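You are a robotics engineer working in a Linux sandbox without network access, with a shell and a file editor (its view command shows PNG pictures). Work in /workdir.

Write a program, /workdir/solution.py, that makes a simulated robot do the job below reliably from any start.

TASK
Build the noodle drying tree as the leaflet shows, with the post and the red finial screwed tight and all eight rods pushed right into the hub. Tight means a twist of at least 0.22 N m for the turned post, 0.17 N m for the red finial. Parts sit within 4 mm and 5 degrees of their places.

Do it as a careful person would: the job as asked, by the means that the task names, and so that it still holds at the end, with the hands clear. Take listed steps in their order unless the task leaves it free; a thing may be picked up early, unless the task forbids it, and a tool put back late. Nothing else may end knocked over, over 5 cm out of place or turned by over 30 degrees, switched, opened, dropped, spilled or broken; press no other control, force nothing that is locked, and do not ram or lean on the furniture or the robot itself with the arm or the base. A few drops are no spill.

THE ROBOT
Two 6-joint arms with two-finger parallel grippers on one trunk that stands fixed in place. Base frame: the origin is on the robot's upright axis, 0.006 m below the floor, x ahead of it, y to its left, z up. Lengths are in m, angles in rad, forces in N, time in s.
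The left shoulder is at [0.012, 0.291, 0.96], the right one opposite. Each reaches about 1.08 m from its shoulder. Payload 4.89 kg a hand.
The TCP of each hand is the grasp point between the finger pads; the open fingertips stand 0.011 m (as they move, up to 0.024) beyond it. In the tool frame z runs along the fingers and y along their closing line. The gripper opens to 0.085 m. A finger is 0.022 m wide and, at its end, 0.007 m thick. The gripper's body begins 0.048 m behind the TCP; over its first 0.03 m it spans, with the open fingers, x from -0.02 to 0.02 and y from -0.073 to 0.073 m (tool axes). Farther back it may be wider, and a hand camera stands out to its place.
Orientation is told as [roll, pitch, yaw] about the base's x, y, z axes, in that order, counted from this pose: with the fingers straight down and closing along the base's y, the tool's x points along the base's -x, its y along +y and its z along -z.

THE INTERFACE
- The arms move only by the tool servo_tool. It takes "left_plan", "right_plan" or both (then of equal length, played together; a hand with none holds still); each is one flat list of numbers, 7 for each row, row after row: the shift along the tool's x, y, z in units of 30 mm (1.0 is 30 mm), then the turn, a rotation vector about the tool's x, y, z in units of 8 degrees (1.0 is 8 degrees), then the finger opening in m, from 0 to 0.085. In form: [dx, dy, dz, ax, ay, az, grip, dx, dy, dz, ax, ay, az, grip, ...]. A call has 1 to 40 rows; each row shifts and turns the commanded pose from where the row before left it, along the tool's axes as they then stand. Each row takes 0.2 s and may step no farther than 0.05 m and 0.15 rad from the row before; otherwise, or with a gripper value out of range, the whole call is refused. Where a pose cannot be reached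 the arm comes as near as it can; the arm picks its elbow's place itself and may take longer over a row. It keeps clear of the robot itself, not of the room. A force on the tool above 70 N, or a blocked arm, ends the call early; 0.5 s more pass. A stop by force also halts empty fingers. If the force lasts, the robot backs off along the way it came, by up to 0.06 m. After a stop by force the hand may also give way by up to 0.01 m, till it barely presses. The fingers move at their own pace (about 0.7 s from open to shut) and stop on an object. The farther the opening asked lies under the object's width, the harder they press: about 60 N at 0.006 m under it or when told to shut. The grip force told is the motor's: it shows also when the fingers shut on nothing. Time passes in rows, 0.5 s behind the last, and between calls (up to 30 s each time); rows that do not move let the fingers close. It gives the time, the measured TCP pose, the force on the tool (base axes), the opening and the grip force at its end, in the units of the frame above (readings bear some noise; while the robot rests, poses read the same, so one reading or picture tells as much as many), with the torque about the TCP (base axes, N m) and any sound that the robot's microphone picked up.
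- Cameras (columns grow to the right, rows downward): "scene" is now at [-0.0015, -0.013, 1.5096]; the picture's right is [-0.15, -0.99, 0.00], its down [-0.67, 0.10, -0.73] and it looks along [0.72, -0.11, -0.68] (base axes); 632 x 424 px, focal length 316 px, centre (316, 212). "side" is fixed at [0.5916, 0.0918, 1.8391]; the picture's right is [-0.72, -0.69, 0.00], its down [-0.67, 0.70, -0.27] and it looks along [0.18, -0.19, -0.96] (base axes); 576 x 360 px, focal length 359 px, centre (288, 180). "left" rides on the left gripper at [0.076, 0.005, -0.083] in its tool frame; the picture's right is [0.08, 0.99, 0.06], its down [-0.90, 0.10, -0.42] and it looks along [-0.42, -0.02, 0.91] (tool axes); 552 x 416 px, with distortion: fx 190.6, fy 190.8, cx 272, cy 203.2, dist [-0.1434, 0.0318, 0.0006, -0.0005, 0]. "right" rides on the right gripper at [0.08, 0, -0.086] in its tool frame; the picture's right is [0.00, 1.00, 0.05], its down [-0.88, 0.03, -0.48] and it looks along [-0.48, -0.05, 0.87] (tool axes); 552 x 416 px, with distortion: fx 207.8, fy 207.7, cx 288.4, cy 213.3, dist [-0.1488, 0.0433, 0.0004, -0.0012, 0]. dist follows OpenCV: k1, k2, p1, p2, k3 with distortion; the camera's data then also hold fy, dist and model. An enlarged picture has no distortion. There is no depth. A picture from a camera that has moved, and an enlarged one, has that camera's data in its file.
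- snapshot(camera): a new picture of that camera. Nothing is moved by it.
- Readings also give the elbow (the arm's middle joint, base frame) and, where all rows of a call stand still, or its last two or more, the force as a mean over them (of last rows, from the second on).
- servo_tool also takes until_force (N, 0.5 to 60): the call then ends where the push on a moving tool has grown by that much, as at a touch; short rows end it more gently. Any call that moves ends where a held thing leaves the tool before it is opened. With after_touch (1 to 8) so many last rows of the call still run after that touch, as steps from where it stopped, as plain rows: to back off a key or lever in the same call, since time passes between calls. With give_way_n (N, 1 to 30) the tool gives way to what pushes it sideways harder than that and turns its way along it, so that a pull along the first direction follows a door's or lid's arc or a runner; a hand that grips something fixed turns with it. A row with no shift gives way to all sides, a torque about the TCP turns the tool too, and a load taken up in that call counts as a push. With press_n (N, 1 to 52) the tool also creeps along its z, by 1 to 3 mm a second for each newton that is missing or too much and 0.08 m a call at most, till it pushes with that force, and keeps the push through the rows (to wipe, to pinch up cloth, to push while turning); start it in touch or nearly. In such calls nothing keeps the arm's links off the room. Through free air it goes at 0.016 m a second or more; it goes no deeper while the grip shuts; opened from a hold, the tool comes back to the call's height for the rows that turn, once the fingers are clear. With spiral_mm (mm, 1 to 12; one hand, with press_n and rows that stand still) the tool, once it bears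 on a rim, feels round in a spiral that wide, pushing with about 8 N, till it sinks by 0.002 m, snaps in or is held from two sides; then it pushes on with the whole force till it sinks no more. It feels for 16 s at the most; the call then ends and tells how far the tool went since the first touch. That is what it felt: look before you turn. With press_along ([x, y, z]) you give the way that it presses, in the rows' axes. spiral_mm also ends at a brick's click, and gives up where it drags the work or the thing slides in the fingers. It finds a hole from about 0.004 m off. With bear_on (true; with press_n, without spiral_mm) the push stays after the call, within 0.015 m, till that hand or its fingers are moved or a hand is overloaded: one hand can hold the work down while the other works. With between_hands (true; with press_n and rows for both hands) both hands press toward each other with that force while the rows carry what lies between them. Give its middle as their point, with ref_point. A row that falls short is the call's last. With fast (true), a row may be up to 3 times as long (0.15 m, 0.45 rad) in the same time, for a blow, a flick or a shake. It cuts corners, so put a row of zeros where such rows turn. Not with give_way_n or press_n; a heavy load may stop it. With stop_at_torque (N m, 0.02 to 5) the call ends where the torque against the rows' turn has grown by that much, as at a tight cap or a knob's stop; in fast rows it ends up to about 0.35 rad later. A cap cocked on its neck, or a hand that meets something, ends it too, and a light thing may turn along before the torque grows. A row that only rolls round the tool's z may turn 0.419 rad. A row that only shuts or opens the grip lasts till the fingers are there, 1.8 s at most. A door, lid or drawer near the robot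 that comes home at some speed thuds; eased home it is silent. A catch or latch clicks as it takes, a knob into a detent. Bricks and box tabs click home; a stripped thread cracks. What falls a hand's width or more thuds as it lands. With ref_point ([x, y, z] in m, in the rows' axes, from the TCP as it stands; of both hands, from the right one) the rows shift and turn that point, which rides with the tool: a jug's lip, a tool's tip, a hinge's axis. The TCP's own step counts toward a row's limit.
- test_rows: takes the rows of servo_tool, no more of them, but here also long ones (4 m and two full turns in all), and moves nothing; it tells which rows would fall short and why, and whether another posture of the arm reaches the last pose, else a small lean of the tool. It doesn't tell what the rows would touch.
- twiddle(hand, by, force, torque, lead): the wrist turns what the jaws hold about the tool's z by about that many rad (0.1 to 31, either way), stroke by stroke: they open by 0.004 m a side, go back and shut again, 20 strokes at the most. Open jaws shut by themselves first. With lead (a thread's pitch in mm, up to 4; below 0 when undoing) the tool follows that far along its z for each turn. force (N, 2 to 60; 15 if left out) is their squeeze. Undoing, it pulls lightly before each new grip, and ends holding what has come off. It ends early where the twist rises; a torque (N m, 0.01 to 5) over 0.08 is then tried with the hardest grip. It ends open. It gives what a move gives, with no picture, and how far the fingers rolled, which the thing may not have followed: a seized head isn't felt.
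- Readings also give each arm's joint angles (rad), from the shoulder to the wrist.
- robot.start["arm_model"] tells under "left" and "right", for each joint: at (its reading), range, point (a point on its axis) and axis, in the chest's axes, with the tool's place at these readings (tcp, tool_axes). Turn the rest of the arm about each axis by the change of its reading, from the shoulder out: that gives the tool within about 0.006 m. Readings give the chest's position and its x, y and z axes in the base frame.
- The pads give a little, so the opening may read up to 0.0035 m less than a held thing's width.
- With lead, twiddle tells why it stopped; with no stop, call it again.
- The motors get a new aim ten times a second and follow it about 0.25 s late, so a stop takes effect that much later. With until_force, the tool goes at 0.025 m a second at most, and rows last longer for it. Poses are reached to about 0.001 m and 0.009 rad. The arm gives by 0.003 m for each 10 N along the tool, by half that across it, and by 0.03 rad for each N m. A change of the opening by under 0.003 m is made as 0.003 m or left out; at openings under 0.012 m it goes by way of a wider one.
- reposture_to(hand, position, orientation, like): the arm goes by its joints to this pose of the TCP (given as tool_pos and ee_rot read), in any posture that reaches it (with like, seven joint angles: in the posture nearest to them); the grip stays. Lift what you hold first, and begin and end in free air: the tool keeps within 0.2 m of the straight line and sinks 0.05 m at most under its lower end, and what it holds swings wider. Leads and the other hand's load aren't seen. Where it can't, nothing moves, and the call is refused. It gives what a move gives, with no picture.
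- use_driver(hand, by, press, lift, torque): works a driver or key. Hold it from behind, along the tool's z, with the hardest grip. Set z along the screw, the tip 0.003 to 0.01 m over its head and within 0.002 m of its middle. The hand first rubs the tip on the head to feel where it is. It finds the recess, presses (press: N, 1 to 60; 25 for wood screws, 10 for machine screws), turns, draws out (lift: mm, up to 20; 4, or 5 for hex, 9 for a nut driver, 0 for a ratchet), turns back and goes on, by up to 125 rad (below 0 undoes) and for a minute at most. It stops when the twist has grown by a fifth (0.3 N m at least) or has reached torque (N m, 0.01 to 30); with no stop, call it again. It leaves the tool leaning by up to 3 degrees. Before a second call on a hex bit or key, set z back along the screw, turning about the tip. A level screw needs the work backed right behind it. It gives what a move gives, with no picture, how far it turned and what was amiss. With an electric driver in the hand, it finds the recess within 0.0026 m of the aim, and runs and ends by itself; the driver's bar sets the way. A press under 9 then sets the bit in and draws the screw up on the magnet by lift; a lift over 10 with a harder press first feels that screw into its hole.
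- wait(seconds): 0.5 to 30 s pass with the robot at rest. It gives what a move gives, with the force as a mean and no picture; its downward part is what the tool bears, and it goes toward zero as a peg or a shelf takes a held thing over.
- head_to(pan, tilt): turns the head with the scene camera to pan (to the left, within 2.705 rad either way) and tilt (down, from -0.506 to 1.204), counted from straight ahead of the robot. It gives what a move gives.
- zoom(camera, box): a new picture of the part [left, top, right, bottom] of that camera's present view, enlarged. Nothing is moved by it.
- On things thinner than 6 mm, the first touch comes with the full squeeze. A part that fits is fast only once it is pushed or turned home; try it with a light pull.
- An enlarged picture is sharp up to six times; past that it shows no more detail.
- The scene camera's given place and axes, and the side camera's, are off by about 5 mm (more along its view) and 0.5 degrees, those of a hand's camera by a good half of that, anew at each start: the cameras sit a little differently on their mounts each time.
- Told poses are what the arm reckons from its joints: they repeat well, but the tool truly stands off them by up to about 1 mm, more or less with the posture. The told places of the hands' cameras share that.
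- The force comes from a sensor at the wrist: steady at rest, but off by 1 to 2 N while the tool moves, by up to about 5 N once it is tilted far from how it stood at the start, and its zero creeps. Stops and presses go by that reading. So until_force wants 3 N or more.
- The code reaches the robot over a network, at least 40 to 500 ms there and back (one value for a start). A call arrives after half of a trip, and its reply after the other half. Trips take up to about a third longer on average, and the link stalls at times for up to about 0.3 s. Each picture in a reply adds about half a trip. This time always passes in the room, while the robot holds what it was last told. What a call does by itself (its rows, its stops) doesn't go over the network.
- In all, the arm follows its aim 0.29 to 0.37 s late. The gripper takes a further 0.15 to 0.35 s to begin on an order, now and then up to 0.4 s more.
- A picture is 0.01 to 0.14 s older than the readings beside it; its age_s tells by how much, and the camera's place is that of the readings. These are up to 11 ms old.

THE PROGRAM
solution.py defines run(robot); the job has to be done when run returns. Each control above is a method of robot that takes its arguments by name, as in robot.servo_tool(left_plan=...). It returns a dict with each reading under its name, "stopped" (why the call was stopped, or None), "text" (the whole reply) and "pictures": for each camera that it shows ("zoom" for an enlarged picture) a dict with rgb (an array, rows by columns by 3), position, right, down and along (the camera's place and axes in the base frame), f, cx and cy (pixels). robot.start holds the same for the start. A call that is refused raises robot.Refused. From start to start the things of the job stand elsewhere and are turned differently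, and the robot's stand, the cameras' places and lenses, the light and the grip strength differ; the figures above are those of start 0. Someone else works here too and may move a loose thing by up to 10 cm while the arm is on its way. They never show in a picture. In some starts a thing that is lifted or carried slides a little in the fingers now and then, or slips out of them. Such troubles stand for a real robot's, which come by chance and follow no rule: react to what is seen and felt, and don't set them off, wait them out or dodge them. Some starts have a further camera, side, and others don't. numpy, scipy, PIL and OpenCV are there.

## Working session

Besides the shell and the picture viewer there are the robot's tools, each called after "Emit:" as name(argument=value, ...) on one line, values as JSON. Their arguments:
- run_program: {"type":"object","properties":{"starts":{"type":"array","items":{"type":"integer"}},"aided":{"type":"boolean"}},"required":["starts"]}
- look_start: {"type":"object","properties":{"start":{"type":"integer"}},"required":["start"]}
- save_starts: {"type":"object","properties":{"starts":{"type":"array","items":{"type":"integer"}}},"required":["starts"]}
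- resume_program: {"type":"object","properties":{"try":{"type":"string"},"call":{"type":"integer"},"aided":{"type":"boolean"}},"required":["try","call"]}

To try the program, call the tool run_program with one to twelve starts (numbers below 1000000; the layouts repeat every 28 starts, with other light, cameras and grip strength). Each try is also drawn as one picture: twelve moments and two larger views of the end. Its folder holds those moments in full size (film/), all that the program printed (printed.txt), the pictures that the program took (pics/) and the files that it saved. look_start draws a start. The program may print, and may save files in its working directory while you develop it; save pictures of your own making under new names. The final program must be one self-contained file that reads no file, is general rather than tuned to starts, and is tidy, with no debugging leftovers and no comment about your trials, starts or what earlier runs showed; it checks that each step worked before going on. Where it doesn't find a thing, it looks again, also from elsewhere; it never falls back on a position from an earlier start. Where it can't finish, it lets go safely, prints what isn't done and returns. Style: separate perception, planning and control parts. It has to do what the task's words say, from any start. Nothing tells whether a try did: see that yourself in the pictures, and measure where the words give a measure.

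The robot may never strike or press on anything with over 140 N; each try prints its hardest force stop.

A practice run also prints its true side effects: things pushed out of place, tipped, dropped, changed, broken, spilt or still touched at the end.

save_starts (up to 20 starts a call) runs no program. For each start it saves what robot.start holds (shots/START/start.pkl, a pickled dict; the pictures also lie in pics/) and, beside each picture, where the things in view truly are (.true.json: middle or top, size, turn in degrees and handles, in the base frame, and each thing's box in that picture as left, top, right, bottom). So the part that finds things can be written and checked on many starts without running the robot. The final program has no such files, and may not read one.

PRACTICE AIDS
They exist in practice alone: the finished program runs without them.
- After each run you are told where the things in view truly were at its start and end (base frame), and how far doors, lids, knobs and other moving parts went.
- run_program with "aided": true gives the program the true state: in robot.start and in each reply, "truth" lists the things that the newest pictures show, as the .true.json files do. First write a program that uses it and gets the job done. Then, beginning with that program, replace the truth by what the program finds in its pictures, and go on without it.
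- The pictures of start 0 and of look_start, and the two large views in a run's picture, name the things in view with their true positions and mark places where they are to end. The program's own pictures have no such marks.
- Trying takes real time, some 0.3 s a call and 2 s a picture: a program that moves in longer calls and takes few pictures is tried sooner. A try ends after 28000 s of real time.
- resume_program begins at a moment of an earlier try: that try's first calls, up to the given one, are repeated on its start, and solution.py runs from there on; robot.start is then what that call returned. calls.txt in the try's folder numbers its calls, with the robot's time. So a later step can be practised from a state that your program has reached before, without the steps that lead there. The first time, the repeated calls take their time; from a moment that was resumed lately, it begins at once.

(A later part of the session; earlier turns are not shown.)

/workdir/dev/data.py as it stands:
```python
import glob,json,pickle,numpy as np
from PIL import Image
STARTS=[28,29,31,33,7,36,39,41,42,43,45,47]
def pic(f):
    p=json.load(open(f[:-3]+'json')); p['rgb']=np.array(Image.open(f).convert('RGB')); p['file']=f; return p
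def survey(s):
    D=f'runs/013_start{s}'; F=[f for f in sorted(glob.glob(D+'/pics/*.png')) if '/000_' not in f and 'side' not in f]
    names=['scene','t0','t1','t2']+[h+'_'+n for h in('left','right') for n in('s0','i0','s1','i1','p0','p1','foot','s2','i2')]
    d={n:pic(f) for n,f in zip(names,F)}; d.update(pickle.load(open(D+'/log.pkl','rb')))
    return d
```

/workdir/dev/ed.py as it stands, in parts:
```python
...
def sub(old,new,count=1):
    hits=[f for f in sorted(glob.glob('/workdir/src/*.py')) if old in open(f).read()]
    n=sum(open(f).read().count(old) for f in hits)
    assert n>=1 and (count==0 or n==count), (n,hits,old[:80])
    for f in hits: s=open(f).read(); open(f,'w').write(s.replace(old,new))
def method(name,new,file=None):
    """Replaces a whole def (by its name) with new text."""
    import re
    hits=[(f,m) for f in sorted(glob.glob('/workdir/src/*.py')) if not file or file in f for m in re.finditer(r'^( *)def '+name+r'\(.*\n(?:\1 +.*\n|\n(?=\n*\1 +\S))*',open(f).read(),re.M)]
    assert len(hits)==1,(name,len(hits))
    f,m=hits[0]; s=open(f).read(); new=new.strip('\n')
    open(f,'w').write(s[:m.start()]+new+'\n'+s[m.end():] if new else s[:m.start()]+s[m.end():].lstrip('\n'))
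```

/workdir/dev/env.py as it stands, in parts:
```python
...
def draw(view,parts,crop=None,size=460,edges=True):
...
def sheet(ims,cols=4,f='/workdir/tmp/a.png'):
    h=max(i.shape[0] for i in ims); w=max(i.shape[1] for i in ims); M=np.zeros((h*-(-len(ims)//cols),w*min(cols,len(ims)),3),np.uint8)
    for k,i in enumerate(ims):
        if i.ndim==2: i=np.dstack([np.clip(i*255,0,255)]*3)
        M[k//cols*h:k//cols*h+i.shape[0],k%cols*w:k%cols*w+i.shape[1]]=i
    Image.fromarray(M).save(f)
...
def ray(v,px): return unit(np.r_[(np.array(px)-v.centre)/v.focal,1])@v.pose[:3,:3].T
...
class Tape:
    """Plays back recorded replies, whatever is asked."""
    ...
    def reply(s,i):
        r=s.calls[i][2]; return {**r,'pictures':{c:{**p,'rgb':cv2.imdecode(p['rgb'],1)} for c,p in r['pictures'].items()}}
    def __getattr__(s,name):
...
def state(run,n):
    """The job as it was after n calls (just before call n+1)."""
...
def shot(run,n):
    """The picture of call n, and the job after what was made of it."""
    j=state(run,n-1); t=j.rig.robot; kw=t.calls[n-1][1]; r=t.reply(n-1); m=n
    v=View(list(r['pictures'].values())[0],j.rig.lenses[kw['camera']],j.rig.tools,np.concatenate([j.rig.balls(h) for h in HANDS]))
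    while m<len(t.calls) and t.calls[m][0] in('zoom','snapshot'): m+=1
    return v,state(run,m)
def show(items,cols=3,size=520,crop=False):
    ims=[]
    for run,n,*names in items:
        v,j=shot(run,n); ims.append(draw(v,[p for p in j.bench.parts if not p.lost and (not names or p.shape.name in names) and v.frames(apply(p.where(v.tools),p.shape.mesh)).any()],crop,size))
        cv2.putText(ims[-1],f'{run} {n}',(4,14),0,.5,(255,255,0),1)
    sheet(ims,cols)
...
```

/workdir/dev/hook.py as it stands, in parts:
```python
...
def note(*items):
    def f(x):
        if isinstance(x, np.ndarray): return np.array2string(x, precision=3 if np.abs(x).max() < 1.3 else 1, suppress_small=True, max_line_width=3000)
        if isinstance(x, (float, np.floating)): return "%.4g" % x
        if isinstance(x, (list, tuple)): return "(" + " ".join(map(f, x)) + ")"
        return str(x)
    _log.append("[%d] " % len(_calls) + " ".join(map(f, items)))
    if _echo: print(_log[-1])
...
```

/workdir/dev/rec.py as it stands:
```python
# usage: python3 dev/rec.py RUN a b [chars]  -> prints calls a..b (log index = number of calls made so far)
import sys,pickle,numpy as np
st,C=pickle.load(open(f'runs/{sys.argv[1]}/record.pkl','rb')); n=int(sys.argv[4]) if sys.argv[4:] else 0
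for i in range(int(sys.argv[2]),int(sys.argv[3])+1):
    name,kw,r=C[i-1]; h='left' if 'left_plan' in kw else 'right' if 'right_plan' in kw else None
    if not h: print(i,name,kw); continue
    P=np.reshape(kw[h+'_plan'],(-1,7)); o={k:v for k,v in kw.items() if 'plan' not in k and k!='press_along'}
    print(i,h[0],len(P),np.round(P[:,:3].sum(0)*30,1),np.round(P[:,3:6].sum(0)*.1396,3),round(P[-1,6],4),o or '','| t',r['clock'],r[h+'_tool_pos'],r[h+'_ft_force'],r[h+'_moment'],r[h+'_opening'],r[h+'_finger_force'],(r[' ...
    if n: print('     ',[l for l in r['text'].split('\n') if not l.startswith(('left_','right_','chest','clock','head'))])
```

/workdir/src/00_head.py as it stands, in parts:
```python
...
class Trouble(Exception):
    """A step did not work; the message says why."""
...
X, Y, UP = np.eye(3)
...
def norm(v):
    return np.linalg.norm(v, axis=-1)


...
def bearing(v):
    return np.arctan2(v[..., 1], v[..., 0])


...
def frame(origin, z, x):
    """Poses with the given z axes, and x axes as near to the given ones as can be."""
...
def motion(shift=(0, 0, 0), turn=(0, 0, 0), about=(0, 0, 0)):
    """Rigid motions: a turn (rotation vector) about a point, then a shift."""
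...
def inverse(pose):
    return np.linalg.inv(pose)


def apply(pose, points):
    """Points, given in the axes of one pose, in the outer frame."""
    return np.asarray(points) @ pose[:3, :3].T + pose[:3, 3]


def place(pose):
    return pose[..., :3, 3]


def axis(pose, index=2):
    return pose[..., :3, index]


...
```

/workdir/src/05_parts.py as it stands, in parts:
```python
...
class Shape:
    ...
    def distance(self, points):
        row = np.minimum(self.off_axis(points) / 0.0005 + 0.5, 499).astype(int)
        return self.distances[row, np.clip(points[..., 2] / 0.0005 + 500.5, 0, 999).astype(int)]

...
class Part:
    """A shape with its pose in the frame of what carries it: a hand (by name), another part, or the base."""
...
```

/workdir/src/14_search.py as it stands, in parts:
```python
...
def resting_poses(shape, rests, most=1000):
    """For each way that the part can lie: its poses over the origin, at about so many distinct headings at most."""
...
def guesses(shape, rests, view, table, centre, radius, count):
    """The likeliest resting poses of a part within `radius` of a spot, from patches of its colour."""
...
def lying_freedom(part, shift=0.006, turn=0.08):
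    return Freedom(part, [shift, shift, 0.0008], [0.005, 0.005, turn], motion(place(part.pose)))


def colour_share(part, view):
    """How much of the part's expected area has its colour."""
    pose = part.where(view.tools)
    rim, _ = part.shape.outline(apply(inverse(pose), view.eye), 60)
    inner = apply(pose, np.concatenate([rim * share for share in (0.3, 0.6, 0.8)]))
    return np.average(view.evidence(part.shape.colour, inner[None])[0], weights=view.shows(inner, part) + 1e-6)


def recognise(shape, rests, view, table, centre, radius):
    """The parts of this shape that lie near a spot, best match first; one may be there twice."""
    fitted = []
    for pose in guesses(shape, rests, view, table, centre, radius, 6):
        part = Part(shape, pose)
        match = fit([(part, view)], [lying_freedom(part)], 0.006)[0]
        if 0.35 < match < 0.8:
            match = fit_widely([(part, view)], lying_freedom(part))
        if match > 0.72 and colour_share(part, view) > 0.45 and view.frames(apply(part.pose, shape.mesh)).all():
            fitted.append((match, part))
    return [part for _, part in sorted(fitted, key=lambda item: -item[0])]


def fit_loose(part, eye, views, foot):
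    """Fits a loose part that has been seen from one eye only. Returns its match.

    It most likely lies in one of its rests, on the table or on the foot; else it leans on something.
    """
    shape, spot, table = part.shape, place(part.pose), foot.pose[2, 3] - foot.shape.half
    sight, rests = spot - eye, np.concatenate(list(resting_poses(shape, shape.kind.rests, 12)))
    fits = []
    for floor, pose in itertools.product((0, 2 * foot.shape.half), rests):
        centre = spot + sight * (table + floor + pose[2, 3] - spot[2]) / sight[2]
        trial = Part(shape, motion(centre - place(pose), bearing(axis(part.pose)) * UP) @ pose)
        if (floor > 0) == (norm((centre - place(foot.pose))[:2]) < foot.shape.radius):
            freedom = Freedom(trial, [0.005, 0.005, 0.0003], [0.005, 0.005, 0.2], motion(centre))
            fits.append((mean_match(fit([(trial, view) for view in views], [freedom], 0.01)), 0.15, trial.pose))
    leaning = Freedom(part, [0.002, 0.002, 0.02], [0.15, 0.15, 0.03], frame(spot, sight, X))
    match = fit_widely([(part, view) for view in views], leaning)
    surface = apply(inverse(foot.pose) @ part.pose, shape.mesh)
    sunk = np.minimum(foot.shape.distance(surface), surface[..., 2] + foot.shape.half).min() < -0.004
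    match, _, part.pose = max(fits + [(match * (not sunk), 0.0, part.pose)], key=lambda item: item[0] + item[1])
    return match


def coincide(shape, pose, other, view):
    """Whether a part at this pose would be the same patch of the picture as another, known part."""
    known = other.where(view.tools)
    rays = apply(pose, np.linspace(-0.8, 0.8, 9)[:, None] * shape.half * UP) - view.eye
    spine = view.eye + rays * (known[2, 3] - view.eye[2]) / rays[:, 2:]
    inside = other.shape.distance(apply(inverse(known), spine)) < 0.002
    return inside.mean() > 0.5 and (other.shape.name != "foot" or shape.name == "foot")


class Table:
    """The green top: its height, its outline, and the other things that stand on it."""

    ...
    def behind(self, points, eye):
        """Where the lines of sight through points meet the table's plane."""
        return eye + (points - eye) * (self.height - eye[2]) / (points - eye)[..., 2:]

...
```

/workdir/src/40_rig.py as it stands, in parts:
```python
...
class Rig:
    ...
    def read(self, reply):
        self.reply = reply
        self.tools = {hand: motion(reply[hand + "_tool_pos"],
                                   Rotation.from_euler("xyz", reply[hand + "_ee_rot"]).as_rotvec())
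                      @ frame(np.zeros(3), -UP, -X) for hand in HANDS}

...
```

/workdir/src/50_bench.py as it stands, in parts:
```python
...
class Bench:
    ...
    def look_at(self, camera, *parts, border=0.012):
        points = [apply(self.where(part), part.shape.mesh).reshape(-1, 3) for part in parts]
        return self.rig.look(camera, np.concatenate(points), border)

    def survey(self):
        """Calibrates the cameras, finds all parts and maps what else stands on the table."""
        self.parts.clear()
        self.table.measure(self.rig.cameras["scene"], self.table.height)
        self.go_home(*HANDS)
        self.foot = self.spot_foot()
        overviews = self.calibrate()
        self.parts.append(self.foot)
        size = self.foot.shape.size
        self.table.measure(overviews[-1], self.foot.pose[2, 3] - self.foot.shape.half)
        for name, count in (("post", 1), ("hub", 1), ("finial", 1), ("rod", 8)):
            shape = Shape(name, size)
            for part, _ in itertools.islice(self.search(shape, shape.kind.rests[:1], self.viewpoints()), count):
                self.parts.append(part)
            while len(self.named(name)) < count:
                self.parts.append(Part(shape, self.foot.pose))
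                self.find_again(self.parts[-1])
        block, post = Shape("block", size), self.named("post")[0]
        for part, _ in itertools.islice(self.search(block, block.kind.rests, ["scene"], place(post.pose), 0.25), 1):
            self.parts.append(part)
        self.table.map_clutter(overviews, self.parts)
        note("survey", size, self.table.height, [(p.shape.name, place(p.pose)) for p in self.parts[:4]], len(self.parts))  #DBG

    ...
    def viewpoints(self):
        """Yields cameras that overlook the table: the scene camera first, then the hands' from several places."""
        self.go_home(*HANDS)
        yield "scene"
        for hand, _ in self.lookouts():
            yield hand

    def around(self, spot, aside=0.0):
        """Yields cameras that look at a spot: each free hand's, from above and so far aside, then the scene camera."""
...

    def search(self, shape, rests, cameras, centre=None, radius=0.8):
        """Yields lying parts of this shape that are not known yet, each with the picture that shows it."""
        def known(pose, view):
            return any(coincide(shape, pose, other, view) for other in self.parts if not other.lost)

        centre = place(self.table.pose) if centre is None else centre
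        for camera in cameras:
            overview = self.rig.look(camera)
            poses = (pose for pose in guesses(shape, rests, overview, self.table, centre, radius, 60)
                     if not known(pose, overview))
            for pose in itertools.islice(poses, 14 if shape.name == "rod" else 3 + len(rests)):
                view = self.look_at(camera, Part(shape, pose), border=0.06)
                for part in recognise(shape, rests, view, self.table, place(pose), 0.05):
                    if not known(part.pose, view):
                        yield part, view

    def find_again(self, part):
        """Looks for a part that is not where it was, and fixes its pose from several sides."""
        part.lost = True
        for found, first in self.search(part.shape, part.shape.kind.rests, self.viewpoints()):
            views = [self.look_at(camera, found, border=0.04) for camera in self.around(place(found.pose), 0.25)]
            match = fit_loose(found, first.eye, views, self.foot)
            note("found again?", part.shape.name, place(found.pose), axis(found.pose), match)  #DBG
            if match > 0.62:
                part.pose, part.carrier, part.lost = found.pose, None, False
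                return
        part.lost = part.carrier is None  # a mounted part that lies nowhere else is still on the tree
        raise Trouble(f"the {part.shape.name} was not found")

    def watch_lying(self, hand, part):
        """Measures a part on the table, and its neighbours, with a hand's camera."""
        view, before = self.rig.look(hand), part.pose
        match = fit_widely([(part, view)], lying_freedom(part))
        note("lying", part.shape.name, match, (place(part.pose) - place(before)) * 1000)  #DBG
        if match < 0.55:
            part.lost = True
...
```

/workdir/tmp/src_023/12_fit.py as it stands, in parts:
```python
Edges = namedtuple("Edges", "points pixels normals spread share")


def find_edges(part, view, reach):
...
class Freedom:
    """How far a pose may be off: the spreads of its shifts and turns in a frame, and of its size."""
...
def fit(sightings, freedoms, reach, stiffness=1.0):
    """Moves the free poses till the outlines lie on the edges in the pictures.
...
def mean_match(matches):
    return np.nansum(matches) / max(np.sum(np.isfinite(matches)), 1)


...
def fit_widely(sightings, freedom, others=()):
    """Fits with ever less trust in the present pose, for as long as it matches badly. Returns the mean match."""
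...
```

```bash
cd /workdir && python3 dev/rec.py 030_start92 226 275 | cut -c1-150 | grep -n -E "snapshot|zoom" | head -50; python3 dev/rec.py 030_start97 195 264 | cut -c1-120 | grep -E "snapshot|zoom" | head -70
```

```text
2:227 zoom {'camera': 'left', 'box': [177, 0, 372, 146]}
5:230 zoom {'camera': 'right', 'box': [219, 59, 354, 161]}
7:232 zoom {'camera': 'scene', 'box': [256, 152, 363, 224]}
8:233 snapshot {'camera': 'scene'}
9:234 zoom {'camera': 'scene', 'box': [278, 152, 383, 222]}
11:236 zoom {'camera': 'left', 'box': [150, 84, 273, 177]}
14:239 zoom {'camera': 'right', 'box': [284, 101, 376, 170]}
16:241 zoom {'camera': 'scene', 'box': [277, 152, 383, 223]}
18:243 snapshot {'camera': 'right'}
27:252 snapshot {'camera': 'right'}
29:254 snapshot {'camera': 'scene'}
30:255 zoom {'camera': 'scene', 'box': [276, 150, 381, 220]}
31:256 zoom {'camera': 'scene', 'box': [276, 150, 381, 221]}
32:257 zoom {'camera': 'scene', 'box': [277, 148, 382, 218]}
33:258 zoom {'camera': 'scene', 'box': [276, 149, 381, 220]}
34:259 zoom {'camera': 'scene', 'box': [347, 159, 453, 230]}
35:260 zoom {'camera': 'scene', 'box': [351, 166, 456, 237]}
36:261 zoom {'camera': 'scene', 'box': [343, 165, 448, 236]}
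38:263 snapshot {'camera': 'left'}
39:264 zoom {'camera': 'left', 'box': [116, 139, 240, 232]}
40:265 zoom {'camera': 'left', 'box': [116, 141, 241, 235]}
41:266 zoom {'camera': 'left', 'box': [120, 143, 234, 229]}
42:267 zoom {'camera': 'left', 'box': [111, 135, 244, 235]}
43:268 zoom {'camera': 'left', 'box': [116, 139, 243, 234]}
44:269 zoom {'camera': 'left', 'box': [37, 109, 157, 199]}
45:270 zoom {'camera': 'left', 'box': [38, 107, 162, 201]}
47:272 snapshot {'camera': 'left'}
48:273 zoom {'camera': 'left', 'box': [253, 0, 376, 93]}
49:274 zoom {'camera': 'left', 'box': [254, 0, 378, 93]}
50:275 zoom {'camera': 'left', 'box': [250, 0, 377, 95]}
195 zoom {'camera': 'left', 'box': [221, 81, 332, 165]}
198 zoom {'camera': 'right', 'box': [215, 72, 340, 167]}
200 zoom {'camera': 'scene', 'box': [261, 143, 367, 213]}
201 snapshot {'camera': 'scene'}
202 zoom {'camera': 'scene', 'box': [324, 174, 429, 244]}
203 zoom {'camera': 'scene', 'box': [325, 174, 431, 245]}
204 zoom {'camera': 'scene', 'box': [324, 174, 429, 245]}
205 zoom {'camera': 'scene', 'box': [325, 174, 430, 245]}
206 zoom {'camera': 'scene', 'box': [184, 167, 289, 237]}
207 zoom {'camera': 'scene', 'box': [184, 168, 290, 238]}
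208 zoom {'camera': 'scene', 'box': [328, 194, 433, 264]}
210 snapshot {'camera': 'left'}
211 zoom {'camera': 'left', 'box': [102, 97, 194, 166]}
212 zoom {'camera': 'left', 'box': [99, 90, 195, 162]}
213 zoom {'camera': 'left', 'box': [103, 94, 195, 163]}
214 zoom {'camera': 'left', 'box': [40, 102, 132, 171]}
215 zoom {'camera': 'left', 'box': [106, 91, 200, 162]}
216 zoom {'camera': 'left', 'box': [100, 87, 198, 161]}
217 zoom {'camera': 'left', 'box': [92, 90, 187, 161]}
219 snapshot {'camera': 'left'}
220 zoom {'camera': 'left', 'box': [436, 0, 552, 86]}
221 zoom {'camera': 'left', 'box': [351, 60, 458, 141]}
222 zoom {'camera': 'left', 'box': [353, 63, 458, 142]}
223 zoom {'camera': 'left', 'box': [348, 58, 460, 142]}
224 zoom {'camera': 'left', 'box': [350, 64, 452, 140]}
225 zoom {'camera': 'left', 'box': [366, 57, 462, 130]}
226 zoom {'camera': 'left', 'box': [440, 0, 552, 83]}
228 snapshot {'camera': 'left'}
229 zoom {'camera': 'left', 'box': [226, 215, 318, 284]}
230 zoom {'camera': 'left', 'box': [224, 215, 319, 287]}
231 zoom {'camera': 'left', 'box': [226, 210, 325, 285]}
232 zoom {'camera': 'left', 'box': [226, 212, 318, 281]}
233 zoom {'camera': 'left', 'box': [255, 296, 347, 365]}
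234 zoom {'camera': 'left', 'box': [256, 299, 348, 368]}
235 zoom {'camera': 'left', 'box': [197, 249, 289, 319]}
238 snapshot {'camera': 'right'}
239 zoom {'camera': 'right', 'box': [212, 55, 319, 136]}
240 zoom {'camera': 'right', 'box': [209, 50, 319, 133]}
241 zoom {'camera': 'right', 'box': [209, 49, 321, 133]}
242 zoom {'camera': 'right', 'box': [200, 41, 321, 131]}
243 zoom {'camera': 'right', 'box': [198, 37, 322, 130]}
244 zoom {'camera': 'right', 'box': [330, 159, 422, 229]}
245 zoom {'camera': 'right', 'box': [302, 218, 394, 287]}
247 snapshot {'camera': 'right'}
248 zoom {'camera': 'right', 'box': [239, 210, 341, 287]}
249 zoom {'camera': 'right', 'box': [241, 212, 343, 289]}
250 zoom {'camera': 'right', 'box': [242, 209, 340, 283]}
251 zoom {'camera': 'right', 'box': [244, 211, 336, 280]}
252 zoom {'camera': 'right', 'box': [244, 212, 337, 282]}
253 zoom {'camera': 'right', 'box': [306, 232, 411, 311]}
254 zoom {'camera': 'right', 'box': [312, 252, 417, 331]}
256 snapshot {'camera': 'right'}
257 zoom {'camera': 'right', 'box': [325, 37, 457, 137]}
258 zoom {'camera': 'right', 'box': [328, 39, 456, 135]}
259 zoom {'camera': 'right', 'box': [325, 44, 446, 135]}
260 zoom {'camera': 'right', 'box': [323, 35, 456, 135]}
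261 zoom {'camera': 'right', 'box': [322, 36, 455, 136]}
262 zoom {'camera': 'right', 'box': [163, 236, 255, 306]}
263 zoom {'camera': 'right', 'box': [163, 232, 255, 301]}
```

```bash
cd /workdir && cat > tmp/v1.py <<'EOF'
import sys; sys.path.insert(0,'dev')
from env import *
ims=[]
for run,ns in (('030_start92',(236,239,241,243,255,264)),('030_start97',(202,211,221,229,239,248))):
    t=Tape(run)
    for n in ns:
        r=t.reply(n-1); im=list(r['pictures'].values())[0]['rgb']
        im=cv2.resize(im,(400,300)); cv2.putText(im,f'{run} {n}',(4,14),0,.5,(255,255,0),1); ims.append(im)
sheet(ims,4)
EOF
python3 tmp/v1.py
```

```text
(no output)
```

View /workdir/tmp/a.png

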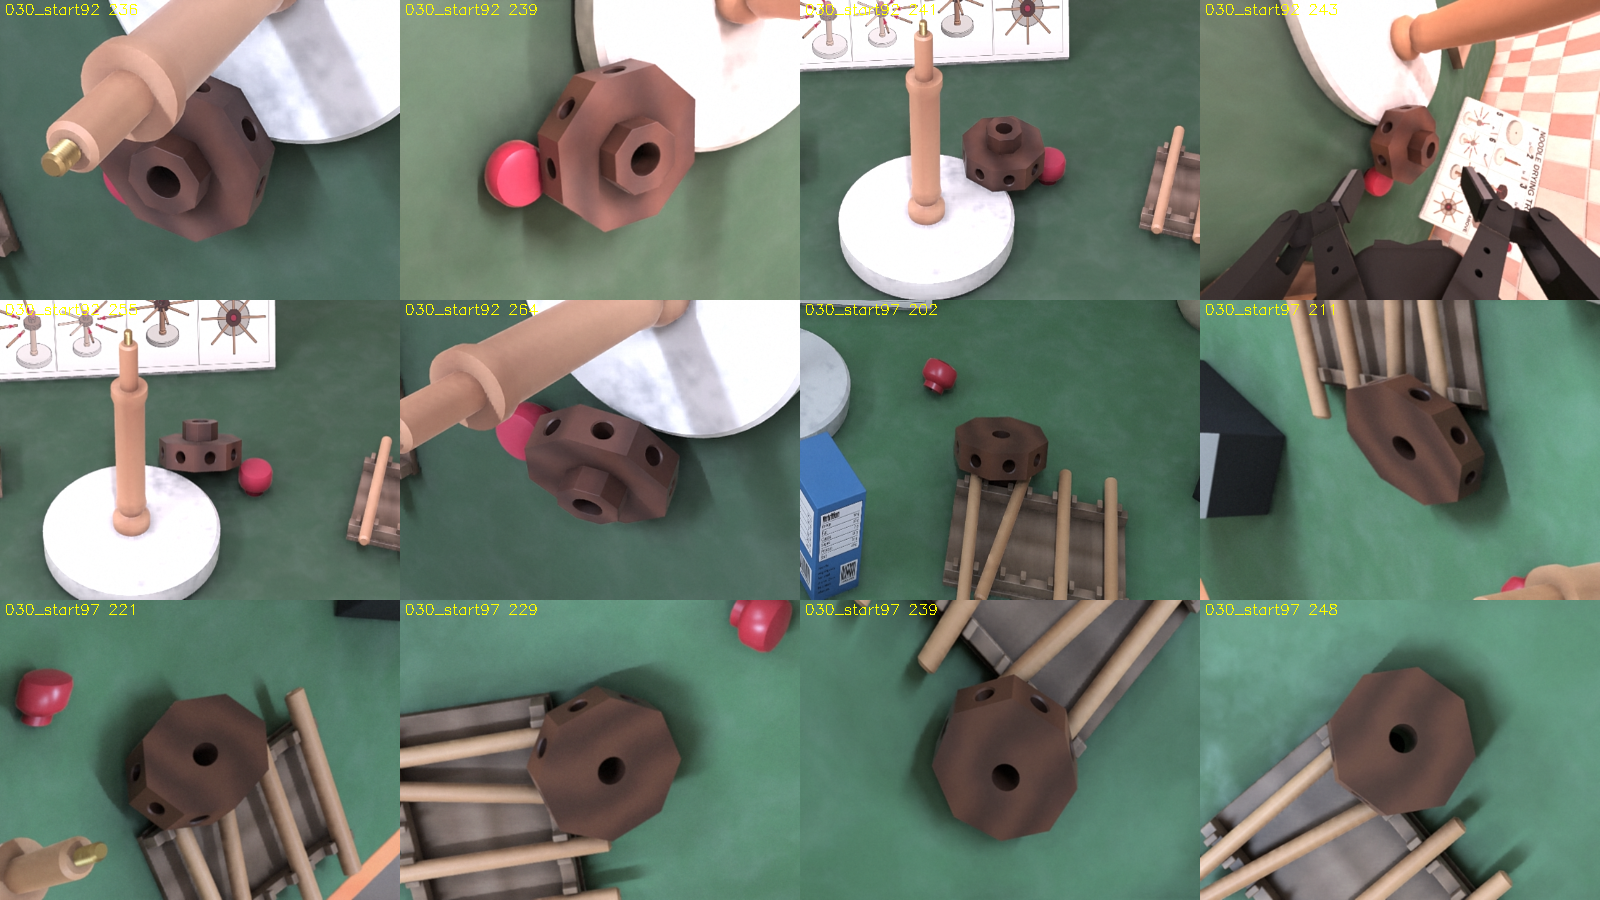

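```bash
cd /workdir && ls -t tmp/*.py | head -8 && grep -l fit_loose tmp/*.py dev/*.py; cat $(grep -l fit_loose tmp/*.py | head -1); cat dev/chaos.py
```

```text
tmp/v1.py
tmp/t2.py
tmp/t.py
tmp/x.py
tmp/t.py
import sys; sys.path.insert(0,'dev')
from env import *
import re,gc
for run,n in (('025_start85',204),('025_start91',189)):
    j=state(run,n); p=j.part('hub'); S=[j.socket_for("hub", "post", 166.8, 0, 55.2)]
    for T in tippings(p) or [np.eye(4)]:
        t0=time.time(); g=j.planner.pick(p,S,T); print(run,g.hand,round(g.cost,1),g.width,place(p.pose@T),apply(p.pose@T,p.shape.mesh)[...,2].min(),g.hand and axis(p.pose@T@g.pose),g.hand and place(g.pose),round(time.time()-t0,1))
for s in range(84,92):
    run=f'025_start{s}'; L=open(f'runs/{run}/log.txt').read(); seen=set()
    for n,name in re.findall(r'CHAOS drop.*?\[(\d+)\] found again\? (\w+)',L,re.S):
        n=int(n); t=Tape(run); pics=[i+1 for i in range(n-8,n) if t.calls[i][0]=='zoom'][-2:]
        V=[shot(run,k)[0] for k in pics]; j=state(run,pics[0]-1); b=j.bench; sh=j.part(name).shape
        for v in V: v.parts=b.parts
        box=t.calls[pics[0]-1]; c=b.table.behind(V[0].eye+ray(V[0],V[0].size/2),V[0].eye)
        F=[p for p in recognise(sh,sh.kind.rests,V[0],b.table,c,.07) if not any(coincide(sh,p.pose,o,V[0]) for o in b.parts if not o.lost)]
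        if not F: print(run,n,name,'none'); continue
        p=F[0]; t0=time.time(); m=fit_loose(p,V,b.table.height+np.array([0,2*b.foot.shape.half]))
        tr=min([list(x.values())[1] for x in t.calls[pics[1]-1][2]['truth'] if name in x['name'] and 'rest' not in x['name'] and 'block' not in x['name']] or [np.zeros(3)],key=lambda q:norm(q-place(p.pose)))
        print(run,n,name,np.round((place(p.pose)-tr)*1000),np.round(axis(p.pose),2),round(m,2),round(time.time()-t0,1),'s'); gc.collect()

# ---- development: let parts fall in transit, to practise the recovery ----
_travel = Rig.travel; _plan = {}
def _chaos_travel(self, hand, legs):
    held = [p for p in self.parts if p.carrier == hand]
    if not _plan and self.parts and held:
        rng = _plan["rng"] = np.random.default_rng(int(abs(self.parts[0].pose[0, 3]) * 1e6))
        for i in range(1, 12): _plan[i] = 2 if i in (2, 3) else rng.random() < 0.6
    if held and _plan.get(self.parts.index(held[0])):
        _plan[self.parts.index(held[0])] -= 1
        way = np.concatenate([sweep(self.arms[hand], leg.start, leg.end) for leg in legs])
        k = int(_plan["rng"].integers(0, max(1, int(0.8 * min(len(way), 36)))))
        way = np.concatenate([way, way[-1:], way[-1:], way[-1:]])[:k + 3]
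        steps = inverse(np.concatenate([[self.aims[hand]], way[:-1]])) @ way
        grip = np.where(np.arange(len(way)) >= k, min(self.asked[hand] + 0.03, 0.085), self.asked[hand])
        self.read(self.robot.servo_tool(**{hand + "_plan": np.c_[place(steps) / 0.03, turn_of(steps) / np.radians(8), grip].ravel().tolist()}))
        self.aims[hand] = self.tools[hand]
        self.stay(hand, 4)
        note("CHAOS drop", held[0].shape.name, k, place(self.tools[hand]))
        raise Trouble("the held thing left the tool")
    return _travel(self, hand, legs)
Rig.travel = _chaos_travel
_steps = Job.steps
Job.steps = lambda self: list(_steps(self))[:7]
```

```bash
cd /workdir && cat > tmp/fl.py <<'EOF'
import sys; sys.path.insert(0,'dev')
from env import *
import re,gc,env
def rec2(shape, rests, view, table, centre, radius):
    fitted=[]
    for pose in guesses(shape, rests, view, table, centre, radius, 6):
        part = Part(shape, pose)
        match = fit([(part, view)], [lying_freedom(part)], 0.006)[0]
        if 0.35 < match < 0.8: match = fit_widely([(part, view)], lying_freedom(part))
        fitted.append((match,colour_share(part,view),part))
    return sorted([f for f in fitted if f[0]>.2],key=lambda f:-f[0])
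def lean(part,eye,views,foot):
    shape, spot, table = part.shape, place(part.pose), foot.pose[2, 3] - foot.shape.half
    sight=spot-eye
    raised=[Part(shape,motion(sight*rise/sight[2])@part.pose) for rise in np.arange(-.02,.05,.005)]
    start=max(raised,key=lambda t:sum(colour_share(t,v) for v in views))
    out=[]
    for d in itertools.product((0,1,-1),repeat=3):
        if any(d):
            trial=Part(shape,start.pose@frame(np.zeros(3),d,(1,.01,.02)))
            for _ in range(2): m=mean_match(fit([(trial,v) for v in views],[Freedom(trial,.01,.3,trial.pose)],.012))
            surface = apply(inverse(foot.pose) @ trial.pose, shape.mesh)
            out.append((m,np.minimum(foot.shape.distance(surface), surface[..., 2] + foot.shape.half).min(),trial.pose))
    return sorted(out,key=lambda o:-o[0])
for run in sys.argv[1:]:
    L=open(f'runs/{run}/log.txt').read(); t=Tape(run); last=None
    for n,name,m0 in re.findall(r'\[(\d+)\] found again\? (\w+) .*\] ([\d.]+)',L):
        n=int(n)
        if float(m0)<.2 and last: continue
        last=float(m0)<.2
        pics=[i+1 for i in range(n-16,n) if t.calls[i][0]=='zoom'][-4:]
        V=[shot(run,k)[0] for k in pics]; j=state(run,pics[0]-1); b=j.bench; sh=j.part(name).shape
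        for v in V: v.parts=b.parts
        c=b.table.behind(V[0].eye+ray(V[0],V[0].size/2),V[0].eye)
        F=[f for f in rec2(sh,sh.kind.rests,V[0],b.table,c,.07) if not any(coincide(sh,f[2].pose,o,V[0]) for o in b.parts if not o.lost)]
        if not F: print(run,n,name,'none'); continue
        p=F[0][2]; t0=time.time(); O=lean(p,V[0].eye,V[1:],b.foot); dt=time.time()-t0; m=fit_loose(p,V[0].eye,V[1:],b.foot)
        tr=min([list(x.values())[1] for k in pics for x in t.calls[k-1][2]['truth'] if name in x['name'] and 'rest' not in x['name'] and 'block' not in x['name'] and 'rack' not in x['name']] or [np.zeros(3)],key=lambda q:norm(q-place(p.pose)))
        print(run[-3:],n,name,'first %.2f %.2f'%F[0][:2],'| old',np.round((place(p.pose)-tr)*1000),np.round(axis(p.pose),2),round(m,2),'| lean',np.round((place(O[0][2])-tr)*1000),np.round(axis(O[0][2]),2),'gap %.0f'%(O[0][1]*1000),np.round([o[0] for o in O[:8:2]],2),'%.0fs'%dt,flush=True); gc.collect()
EOF
(python3 tmp/fl.py 030_start92 030_start93 030_start94 030_start95 > tmp/o1 2>&1 &  python3 tmp/fl.py 030_start97 030_start98 030_start99 030_start100 > tmp/o2 2>&1; wait); cat tmp/o1 tmp/o2
```

```text
t92 214 hub first 0.85 0.78 | old [-1.  1. -1.] [ 0. -0.  1.] 0.79 | lean [-0.  1. -1.] [0.01 0.01 1.  ] gap -1 [0.79 0.78 0.77 0.35] 3s
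t92 241 hub first 0.87 0.83 | old [  0.   0. -19.] [-0.01 -0.01 -1.  ] 0.8 | lean [  0.   0. -19.] [-0.01 -0.   -1.  ] gap -2 [0.8  0.34 0.33 0.33] 3s
t92 314 hub first 0.90 1.00 | old [-149. -400.  -20.] [-0. -0.  1.] 0.11 | lean [-133. -349.   32.] [-0.29 -0.95  0.14] gap 26 [0.2  0.17 0.16 0.15] 4s
t93 56 post first 0.95 0.67 | old [ 0. -1. -1.] [ 0.14 -0.99 -0.01] 0.94 | lean [ 0. -1. -1.] [ 0.14 -0.99 -0.01] gap -0 [0.94 0.32 0.19 0.17] 3s
t93 107 post first 0.82 0.78 | old [ 0.  0. -1.] [ 0.2  -0.96 -0.21] 0.95 | lean [ 0.  0. -1.] [ 0.2  -0.96 -0.21] gap -0 [0.96 0.23 0.18 0.16] 4s
t93 223 hub first 0.96 0.98 | old [ 0. -1. -1.] [0. 0. 1.] 0.98 | lean [  0.  -1. -20.] [-0. -0. -1.] gap -19 [0.99 0.99 0.97 0.43] 3s
t94 83 post first 0.74 0.92 | old [-1.  0.  2.] [ 0.91 -0.4  -0.09] 0.65 | lean [-1.  1.  2.] [ 0.91 -0.4  -0.1 ] gap -1 [0.29 0.24 0.22 0.2 ] 3s
t94 208 hub first 0.91 0.92 | old [-0.  0.  2.] [0. 0. 1.] 0.78 | lean [ -0.   0. -15.] [-0.   -0.01 -1.  ] gap -17 [0.77 0.77 0.75 0.43] 3s
t94 235 hub first 0.99 0.93 | old [-0. -1.  2.] [-0.  0.  1.] 0.88 | lean [ -0.  -1. -16.] [ 0.01 -0.02 -1.  ] gap -17 [0.91 0.9  0.87 0.87] 3s
t95 198 hub first 0.89 0.78 | old [ 0.  1. -1.] [-0. -0. -1.] 0.93 | lean [ 0.  1. 17.] [0.01 0.01 1.  ] gap 18 [0.95 0.93 0.93 0.39] 3s
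t95 227 hub first 0.99 0.92 | old [ 1.  0. -0.] [0.98 0.19 0.  ] 0.92 | lean [ 1.  0. -0.] [0.98 0.19 0.  ] gap 0 [0.92 0.92 0.81 0.8 ] 3s
t95 277 finial first 0.99 0.95 | old [ 0.  1. -0.] [-0.  0. -1.] 0.96 | lean [ 1.  1. -0.] [-0.05  0.   -1.  ] gap -1 [0.95 0.95 0.81 0.79] 3s
t95 316 finial first 0.95 0.96 | old [ 1.  1. -1.] [-0.5  -0.87  0.  ] 0.97 | lean [ 1.  1. -1.] [-0.5  -0.87  0.  ] gap -0 [0.97 0.58 0.53 0.49] 3s
t95 486 rod first 0.97 0.82 | old [1. 0. 0.] [-0.95  0.31  0.  ] 1.0 | lean [1. 0. 0.] [-0.95  0.31  0.  ] gap -0 [1. 1. 1. 1.] 4s
t95 515 rod first 1.00 0.94 | old [1. 1. 0.] [-0.78  0.62  0.  ] 0.95 | lean [1. 1. 0.] [ 0.78 -0.62 -0.  ] gap -0 [0.95 0.95 0.9  0.88] 4s
t95 544 rod first 1.00 0.89 | old [-0.  0. -0.] [0.34 0.94 0.08] 0.89 | lean [-0.  0. -0.] [0.35 0.94 0.08] gap -1 [0.73 0.4  0.33 0.31] 4s
t95 573 rod first 1.00 0.92 | old [ 1.  0. -0.] [ 0.6 -0.8 -0. ] 0.99 | lean [ 1.  0. -1.] [ 0.6 -0.8 -0. ] gap -1 [1.   0.99 0.99 0.59] 4s
t95 602 rod first 0.98 0.90 | old [1. 0. 1.] [0.9  0.43 0.  ] 0.97 | lean [1. 0. 1.] [-0.9  -0.43 -0.  ] gap 0 [0.97 0.94 0.39 0.31] 4s
t95 671 rod first 1.00 0.90 | old [ 0.  1. -0.] [-0.94  0.35  0.  ] 0.97 | lean [ 0.  1. -0.] [ 0.94 -0.35 -0.  ] gap -1 [0.96 0.64 0.61 0.29] 4s
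t97 71 post first 0.97 0.70 | old [-3. -0.  2.] [ 0.11 -0.99 -0.01] 0.66 | lean [0. 0. 0.] [ 0.1  -0.99 -0.01] gap -2 [0.62 0.22 0.18 0.14] 3s
t97 182 hub first 0.88 0.98 | old [-2.  0.  1.] [0. 0. 1.] 0.7 | lean [ -2.  -0. -17.] [-0. -0. -1.] gap -18 [0.77 0.77 0.73 0.65] 3s
t98 70 post first 0.94 0.74 | old [-1.  1. -1.] [-0.99  0.13 -0.01] 0.91 | lean [-1.  1. -1.] [-0.99  0.13 -0.01] gap -1 [0.93 0.35 0.2  0.16] 3s
t98 185 hub first 1.00 0.94 | old [-1.  0. -1.] [-0.  0.  1.] 0.99 | lean [-1.  0. -1.] [-0.  0.  1.] gap -0 [1.   1.   0.99 0.99] 3s
t98 212 hub first 0.90 0.94 | old [-0.  1. -1.] [0. 0. 1.] 0.79 | lean [ -0.   0. -19.] [ 0.   -0.01 -1.  ] gap -18 [0.85 0.82 0.81 0.8 ] 3s
t99 71 post first 0.94 0.84 | old [0. 1. 2.] [-0.19  0.98 -0.01] 0.9 | lean [-0.  1.  2.] [-0.19  0.98 -0.01] gap -0 [0.87 0.22 0.15 0.15] 3s
t99 255 hub first 0.88 0.92 | old [0. 1. 1.] [-0. -0.  1.] 0.93 | lean [  1.   1. -18.] [ 0.    0.01 -1.  ] gap -19 [0.94 0.94 0.93 0.39] 3s
t99 282 hub first 0.91 0.93 | old [0. 1. 1.] [-0. -0.  1.] 0.94 | lean [  0.   1. -18.] [ 0.  0. -1.] gap -19 [0.96 0.96 0.96 0.4 ] 3s
100 179 hub first 0.94 0.87 | old [1. 0. 0.] [-0. -0.  1.] 0.86 | lean [  1.   0. -19.] [ 0.  0. -1.] gap -19 [0.89 0.88 0.87 0.38] 3s
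100 206 hub first 0.77 0.87 | old [-17.  -3.  -1.] [0. 0. 1.] 0.2 | lean [ -0.  -0. -20.] [ 0.01 -0.   -1.  ] gap -12 [0.76 0.73 0.37 0.36] 4s
100 214 hub first 0.80 0.87 | old [-14.  -2.  -1.] [-0.  0.  1.] 0.21 | lean [ -0.  -0. -20.] [ 0.  0. -1.] gap -13 [0.88 0.85 0.39 0.35] 3s
100 222 hub first 0.82 0.87 | old [-16.  -3.  -1.] [0. 0. 1.] 0.21 | lean [ -0.  -0. -20.] [-0.  0. -1.] gap -13 [0.89 0.87 0.36 0.35] 3s
100 237 hub first 0.80 0.87 | old [ 0. -0. -1.] [ 0. -0.  1.] 0.79 | lean [  0.  -0. -20.] [ 0.  0. -1.] gap -12 [0.81 0.79 0.41 0.38] 3s
100 286 finial first 0.93 0.98 | old [-1.  0.  0.] [-0.  1.  0.] 0.66 | lean [-1.  0.  0.] [-0.02  1.    0.03] gap -0 [0.66 0.56 0.5  0.49] 3s
100 342 finial first 0.94 0.96 | old [ 0.  1. -0.] [-0. -0. -1.] 0.85 | lean [ 0.  1. -0.] [-0.01 -0.05 -1.  ] gap -1 [0.9  0.89 0.88 0.75] 3s
100 559 rod first 1.00 0.97 | old [-1.  1.  0.] [ 1.   -0.01  0.  ] 0.88 | lean [ 15.  -2. -14.] [-1.    0.01 -0.02] gap 3 [0.47 0.3  0.25 0.23] 4s
```

```bash
cd /workdir && cat dev/ed.py && python3 dev/rec.py 030_start92 276 325 | cut -c1-100 | grep -E "snapshot|zoom" | grep right | head -8; cat > tmp/fl2.py <<'EOF'
import sys; sys.argv=sys.argv[:1]; exec(open('tmp/fl.py').read())
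ims=[]
for run,pics in (('030_start92',(255,264,292)),('030_start97',(202,211,239))):
    t=Tape(run); V=[shot(run,k)[0] for k in pics]; j=state(run,pics[0]-1); b=j.bench; sh=j.part('hub').shape
    for v in V: v.parts=b.parts
    for v in V:
        c=b.table.behind(v.eye+ray(v,v.size/2),v.eye)
        F=rec2(sh,sh.kind.rests,v,b.table,c,.07)
        if not F: print('none'); continue
        O=lean(F[0][2],v.eye,V,b.foot)
        print(run,'first %.2f %.2f'%F[0][:2],[(round(o[0],2),round(o[1]*1000),np.round(axis(o[2]),2)) for o in O[:5]])
    ims+=[draw(v,[Part(sh,O[0][2])],size=400) for v in V]
sheet(ims,3)
EOF
python3 tmp/fl2.py
```

```text
import glob
def sub(old,new,count=1):
    hits=[f for f in sorted(glob.glob('/workdir/src/*.py')) if old in open(f).read()]
    n=sum(open(f).read().count(old) for f in hits)
    assert n>=1 and (count==0 or n==count), (n,hits,old[:80])
    for f in hits: s=open(f).read(); open(f,'w').write(s.replace(old,new))
def method(name,new,file=None):
    """Replaces a whole def (by its name) with new text."""
    import re
    hits=[(f,m) for f in sorted(glob.glob('/workdir/src/*.py')) if not file or file in f for m in re.finditer(r'^( *)def '+name+r'\(.*\n(?:\1 +.*\n|\n(?=\n*\1 +\S))*',open(f).read(),re.M)]
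    assert len(hits)==1,(name,len(hits))
    f,m=hits[0]; s=open(f).read(); new=new.strip('\n')
    open(f,'w').write(s[:m.start()]+new+'\n'+s[m.end():] if new else s[:m.start()]+s[m.end():].lstrip('\n'))
291 snapshot {'camera': 'right'}
292 zoom {'camera': 'right', 'box': [251, 148, 343, 218]}
293 zoom {'camera': 'right', 'box': [250, 147, 344, 218]}
294 zoom {'camera': 'right', 'box': [251, 149, 343, 218]}
295 zoom {'camera': 'right', 'box': [250, 147, 342, 217]}
296 zoom {'camera': 'right', 'box': [320, 204, 412, 274]}
297 zoom {'camera': 'right', 'box': [318, 211, 410, 280]}
298 zoom {'camera': 'right', 'box': [342, 210, 434, 280]}
030_start92 first 0.35 0.44 [(np.float64(0.6), -4, array([-0.47, -0.02, -0.88])), (np.float64(0.59), -4, array([-0.46, -0.02, -0.89])), (np.float64(0.34), -12, array([-0.72, -0.01, -0.69])), (np.float64(0.27), -36, array([-0.86, -0.51,  0.08])), (np.float64(0.26), -39, array([-0.73,  0.68, -0.07]))]
030_start92 first 0.28 0.77 [(np.float64(0.75), 0, array([0.46, 0.02, 0.89])), (np.float64(0.75), 0, array([0.45, 0.02, 0.89])), (np.float64(0.75), 0, array([0.45, 0.02, 0.89])), (np.float64(0.74), 0, array([0.45, 0.02, 0.89])), (np.float64(0.59), -4, array([-0.46, -0.02, -0.89]))]
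030_start92 first 0.31 0.82 [(np.float64(0.75), 0, array([0.45, 0.02, 0.89])), (np.float64(0.75), 0, array([0.45, 0.02, 0.89])), (np.float64(0.6), -4, array([-0.46, -0.02, -0.89])), (np.float64(0.59), -4, array([-0.46, -0.02, -0.89])), (np.float64(0.58), -4, array([-0.46, -0.02, -0.89]))]
030_start97 first 0.34 0.90 [(np.float64(0.89), 0, array([-0.33, -0.12, -0.94])), (np.float64(0.89), 0, array([-0.33, -0.12, -0.94])), (np.float64(0.89), 0, array([-0.33, -0.12, -0.94])), (np.float64(0.88), 0, array([-0.33, -0.12, -0.94])), (np.float64(0.83), 9, array([0.31, 0.11, 0.94]))]
030_start97 first 0.33 0.96 [(np.float64(0.89), 0, array([-0.33, -0.12, -0.94])), (np.float64(0.89), 0, array([-0.33, -0.12, -0.94])), (np.float64(0.88), 0, array([-0.32, -0.12, -0.94])), (np.float64(0.83), 9, array([0.31, 0.11, 0.94])), (np.float64(0.28), -4, array([ 0.37, -0.55, -0.75]))]
030_start97 first 0.57 0.98 [(np.float64(0.89), 0, array([-0.32, -0.12, -0.94])), (np.float64(0.88), 0, array([-0.32, -0.12, -0.94])), (np.float64(0.88), 0, array([-0.32, -0.12, -0.94])), (np.float64(0.88), 0, array([-0.32, -0.12, -0.94])), (np.float64(0.84), 9, array([0.31, 0.11, 0.94]))]
```

```bash
cd /workdir && cp -r src tmp/src_030 && cat > tmp/e.py <<'EOF'
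import sys; sys.path.insert(0,'dev')
from ed import *
method('fit_loose','''
def fit_loose(part, eye, views, foot):
    """Fits a loose part that has been seen from one eye only. Returns its match.

    It most likely lies in one of its rests, on the table or on the foot. Else it leans on something:
    about as it first seemed to, or any other way.
    """
    shape, seen, spot = part.shape, part.pose, place(part.pose)
    rising, sightings, fits = (eye - spot) / (eye - spot)[2], [(part, view) for view in views], []

    def enter(match, bonus):
        surface = apply(inverse(foot.pose) @ part.pose, shape.mesh)
        sunk = np.minimum(foot.shape.distance(surface), surface[..., 2] + foot.shape.half).min() < -0.004
        fits.append((match * (not sunk), bonus, part.pose))

    for pose, side in itertools.product(np.concatenate(list(resting_poses(shape, shape.kind.rests, 12))), (-1, 1)):
        centre = spot + (foot.pose[2, 3] + side * foot.shape.half + pose[2, 3] - spot[2]) * rising
        if (side > 0) == (norm((centre - place(foot.pose))[:2]) < foot.shape.radius):
            part.pose = motion(centre - place(pose), bearing(axis(seen)) * UP) @ pose
            freedom = Freedom(part, [0.005, 0.005, 0.0003], [0.005, 0.005, 0.2], motion(centre))
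            enter(mean_match(fit(sightings, [freedom], 0.01)), 0.2)
    part.pose = seen
    enter(fit_widely(sightings, Freedom(part, [0.002, 0.002, 0.02], [0.15, 0.15, 0.03], frame(spot, rising, X))), 0.05)
    raised = max(motion(np.arange(-0.02, 0.05, 0.005)[:, None] * rising) @ seen,
                 key=lambda pose: sum(colour_share(Part(shape, pose), view) for view in views))
    for direction in filter(any, itertools.product((0, 1, -1), repeat=3)):
        part.pose = raised @ frame(np.zeros(3), direction, X + 0.01 * Y)
        freedom = Freedom(part, 0.01, 0.3, part.pose)
        fit(sightings, [freedom], 0.012)
        enter(mean_match(fit(sightings, [freedom], 0.012)), 0.0)
    match, _, part.pose = max(fits, key=lambda item: item[0] + item[1])
    return match
''')
sub('''def recognise(shape, rests, view, table, centre, radius):
    """The parts of this shape that lie near a spot, best match first; one may be there twice."""''',
'''def recognise(shape, rests, view, table, centre, radius, least=GOOD_MATCH):
    """The parts of this shape that lie near a spot, best match first; one may be there twice."""''')
sub('if match > 0.72 and colour_share','if match > least and colour_share')
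sub('''Edges = namedtuple("Edges", "points pixels normals spread share")
''','''Edges = namedtuple("Edges", "points pixels normals spread share")
GOOD_MATCH = 0.72  # the share of its outline by which a part is recognised
''')
sub('def search(self, shape, rests, cameras, centre=None, radius=0.8):','def search(self, shape, rests, cameras, centre=None, radius=0.8, least=GOOD_MATCH):')
sub('recognise(shape, rests, view, self.table, place(pose), 0.05):','recognise(shape, rests, view, self.table, place(pose), 0.05, least):')
method('find_again','''
    def find_again(self, part):
        """Looks for a part that is not where it was, and fixes its pose from several sides.

        A part that leans on something matches none of its rests, so a second round goes by little more than colour.
        """
        part.lost = True
        for least in (GOOD_MATCH, 0.25):
            sighted = self.search(part.shape, part.shape.kind.rests, self.viewpoints(), least=least)
            for found, first in itertools.islice(sighted, 8):
                views = [self.look_at(camera, found, border=0.04) for camera in self.around(place(found.pose), 0.25)]
                match = fit_loose(found, first.eye, views, self.foot)
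                note("found again?", part.shape.name, place(found.pose), axis(found.pose), match)  #DBG
                if match > 0.62:
                    part.pose, part.carrier, part.lost = found.pose, None, False
                    return
        part.lost = part.carrier is None  # a mounted part that lies nowhere else is still on the tree
        raise Trouble(f"the {part.shape.name} was not found")
''')
EOF
python3 tmp/e.py && sed -i 's/t0=time.time(); O=lean(p,V\[0\].eye,V\[1:\],b.foot); dt=time.time()-t0; m=fit_loose(p,V\[0\].eye,V\[1:\],b.foot)/t0=time.time(); m=fit_loose(p,V[0].eye,V[1:],b.foot); dt=time.time()-t0/; s/,round(m,2),.| lean.*flush=True)/,round(m,2),m0[:4],round(dt),flush=True)/' tmp/fl.py && (python3 tmp/fl.py 030_start92 030_start93 030_start94 030_start95 > tmp/o1 2>&1 &  python3 tmp/fl.py 030_start97 030_start98 030_start99 030_start100 > tmp/o2 2>&1; wait); cat tmp/o1 tmp/o2 | sed 's/first.*old//'
```

```text
t92 214 hub  [-1.  1. -1.] [ 0. -0.  1.] 0.79 0.77 8
t92 241 hub  [  0.   0. -19.] [-0.01 -0.01 -1.  ] 0.8 0.81 8
t92 314 hub  [-149. -400.  -20.] [-0. -0.  1.] 0.11 0.13 7
t93 56 post  [ 0. -1. -1.] [ 0.14 -0.99 -0.01] 0.94 0.94 4
t93 107 post  [ 0.  0. -1.] [ 0.2  -0.96 -0.21] 0.94 0.94 4
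t93 223 hub  [ 0. -1. -1.] [0. 0. 1.] 0.98 0.97 6
t94 83 post  [-1.  0.  2.] [ 0.91 -0.4  -0.09] 0.65 0.64 5
t94 208 hub  [-0.  0.  2.] [0. 0. 1.] 0.78 0.77 6
t94 235 hub  [-0. -1.  2.] [-0.  0.  1.] 0.88 0.88 6
t95 198 hub  [ 0.  1. -1.] [-0. -0. -1.] 0.93 0.93 6
t95 227 hub  [ 1.  0. -0.] [0.98 0.19 0.  ] 0.92 0.92 5
t95 277 finial  [ 0.  1. -0.] [-0.  0. -1.] 0.96 0.95 6
t95 316 finial  [ 1.  1. -1.] [-0.5  -0.87  0.  ] 0.97 0.96 6
t95 486 rod  [1. 0. 0.] [-0.95  0.31  0.  ] 1.0 0.99 6
t95 515 rod  [1. 1. 0.] [-0.78  0.62  0.  ] 0.95 0.94 6
t95 544 rod  [-0.  0. -0.] [0.34 0.94 0.08] 0.89 0.89 6
t95 573 rod  [ 1.  0. -0.] [ 0.6 -0.8 -0. ] 0.99 0.99 5
t95 602 rod  [1. 0. 1.] [0.9  0.43 0.  ] 0.97 0.96 5
t95 671 rod  [ 0.  1. -0.] [-0.94  0.35  0.  ] 0.97 0.96 5
t97 71 post  [-3. -0.  2.] [ 0.11 -0.99 -0.01] 0.66 0.65 5
t97 182 hub  [-2.  0.  1.] [0. 0. 1.] 0.7 0.70 6
t98 70 post  [-1.  1. -1.] [-0.99  0.13 -0.01] 0.91 0.91 4
t98 185 hub  [-1.  0. -1.] [-0.  0.  1.] 0.99 0.98 5
t98 212 hub  [-0.  1. -1.] [0. 0. 1.] 0.79 0.79 6
t99 71 post  [0. 1. 2.] [-0.19  0.98 -0.01] 0.9 0.89 4
t99 255 hub  [0. 1. 1.] [-0. -0.  1.] 0.93 0.92 5
t99 282 hub  [0. 1. 1.] [-0. -0.  1.] 0.94 0.94 5
100 179 hub  [1. 0. 0.] [-0. -0.  1.] 0.86 0.86 6
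100 206 hub  [-0. -0. -1.] [-0.01  0.    1.  ] 0.73 0.21 6
100 214 hub  [-0. -0. -1.] [-0.01 -0.    1.  ] 0.84 0.21 6
100 222 hub  [-0. -0. -1.] [ 0. -0.  1.] 0.87 0.20 6
100 237 hub  [ 0. -0. -1.] [ 0. -0.  1.] 0.79 0.78 9
100 286 finial  [-1.  0.  0.] [-0.  1.  0.] 0.66 0.65 7
100 342 finial  [ 0.  1. -0.] [-0. -0. -1.] 0.85 0.85 5
100 559 rod  [-1.  1.  0.] [ 1.   -0.01  0.  ] 0.88 0.90 6
```

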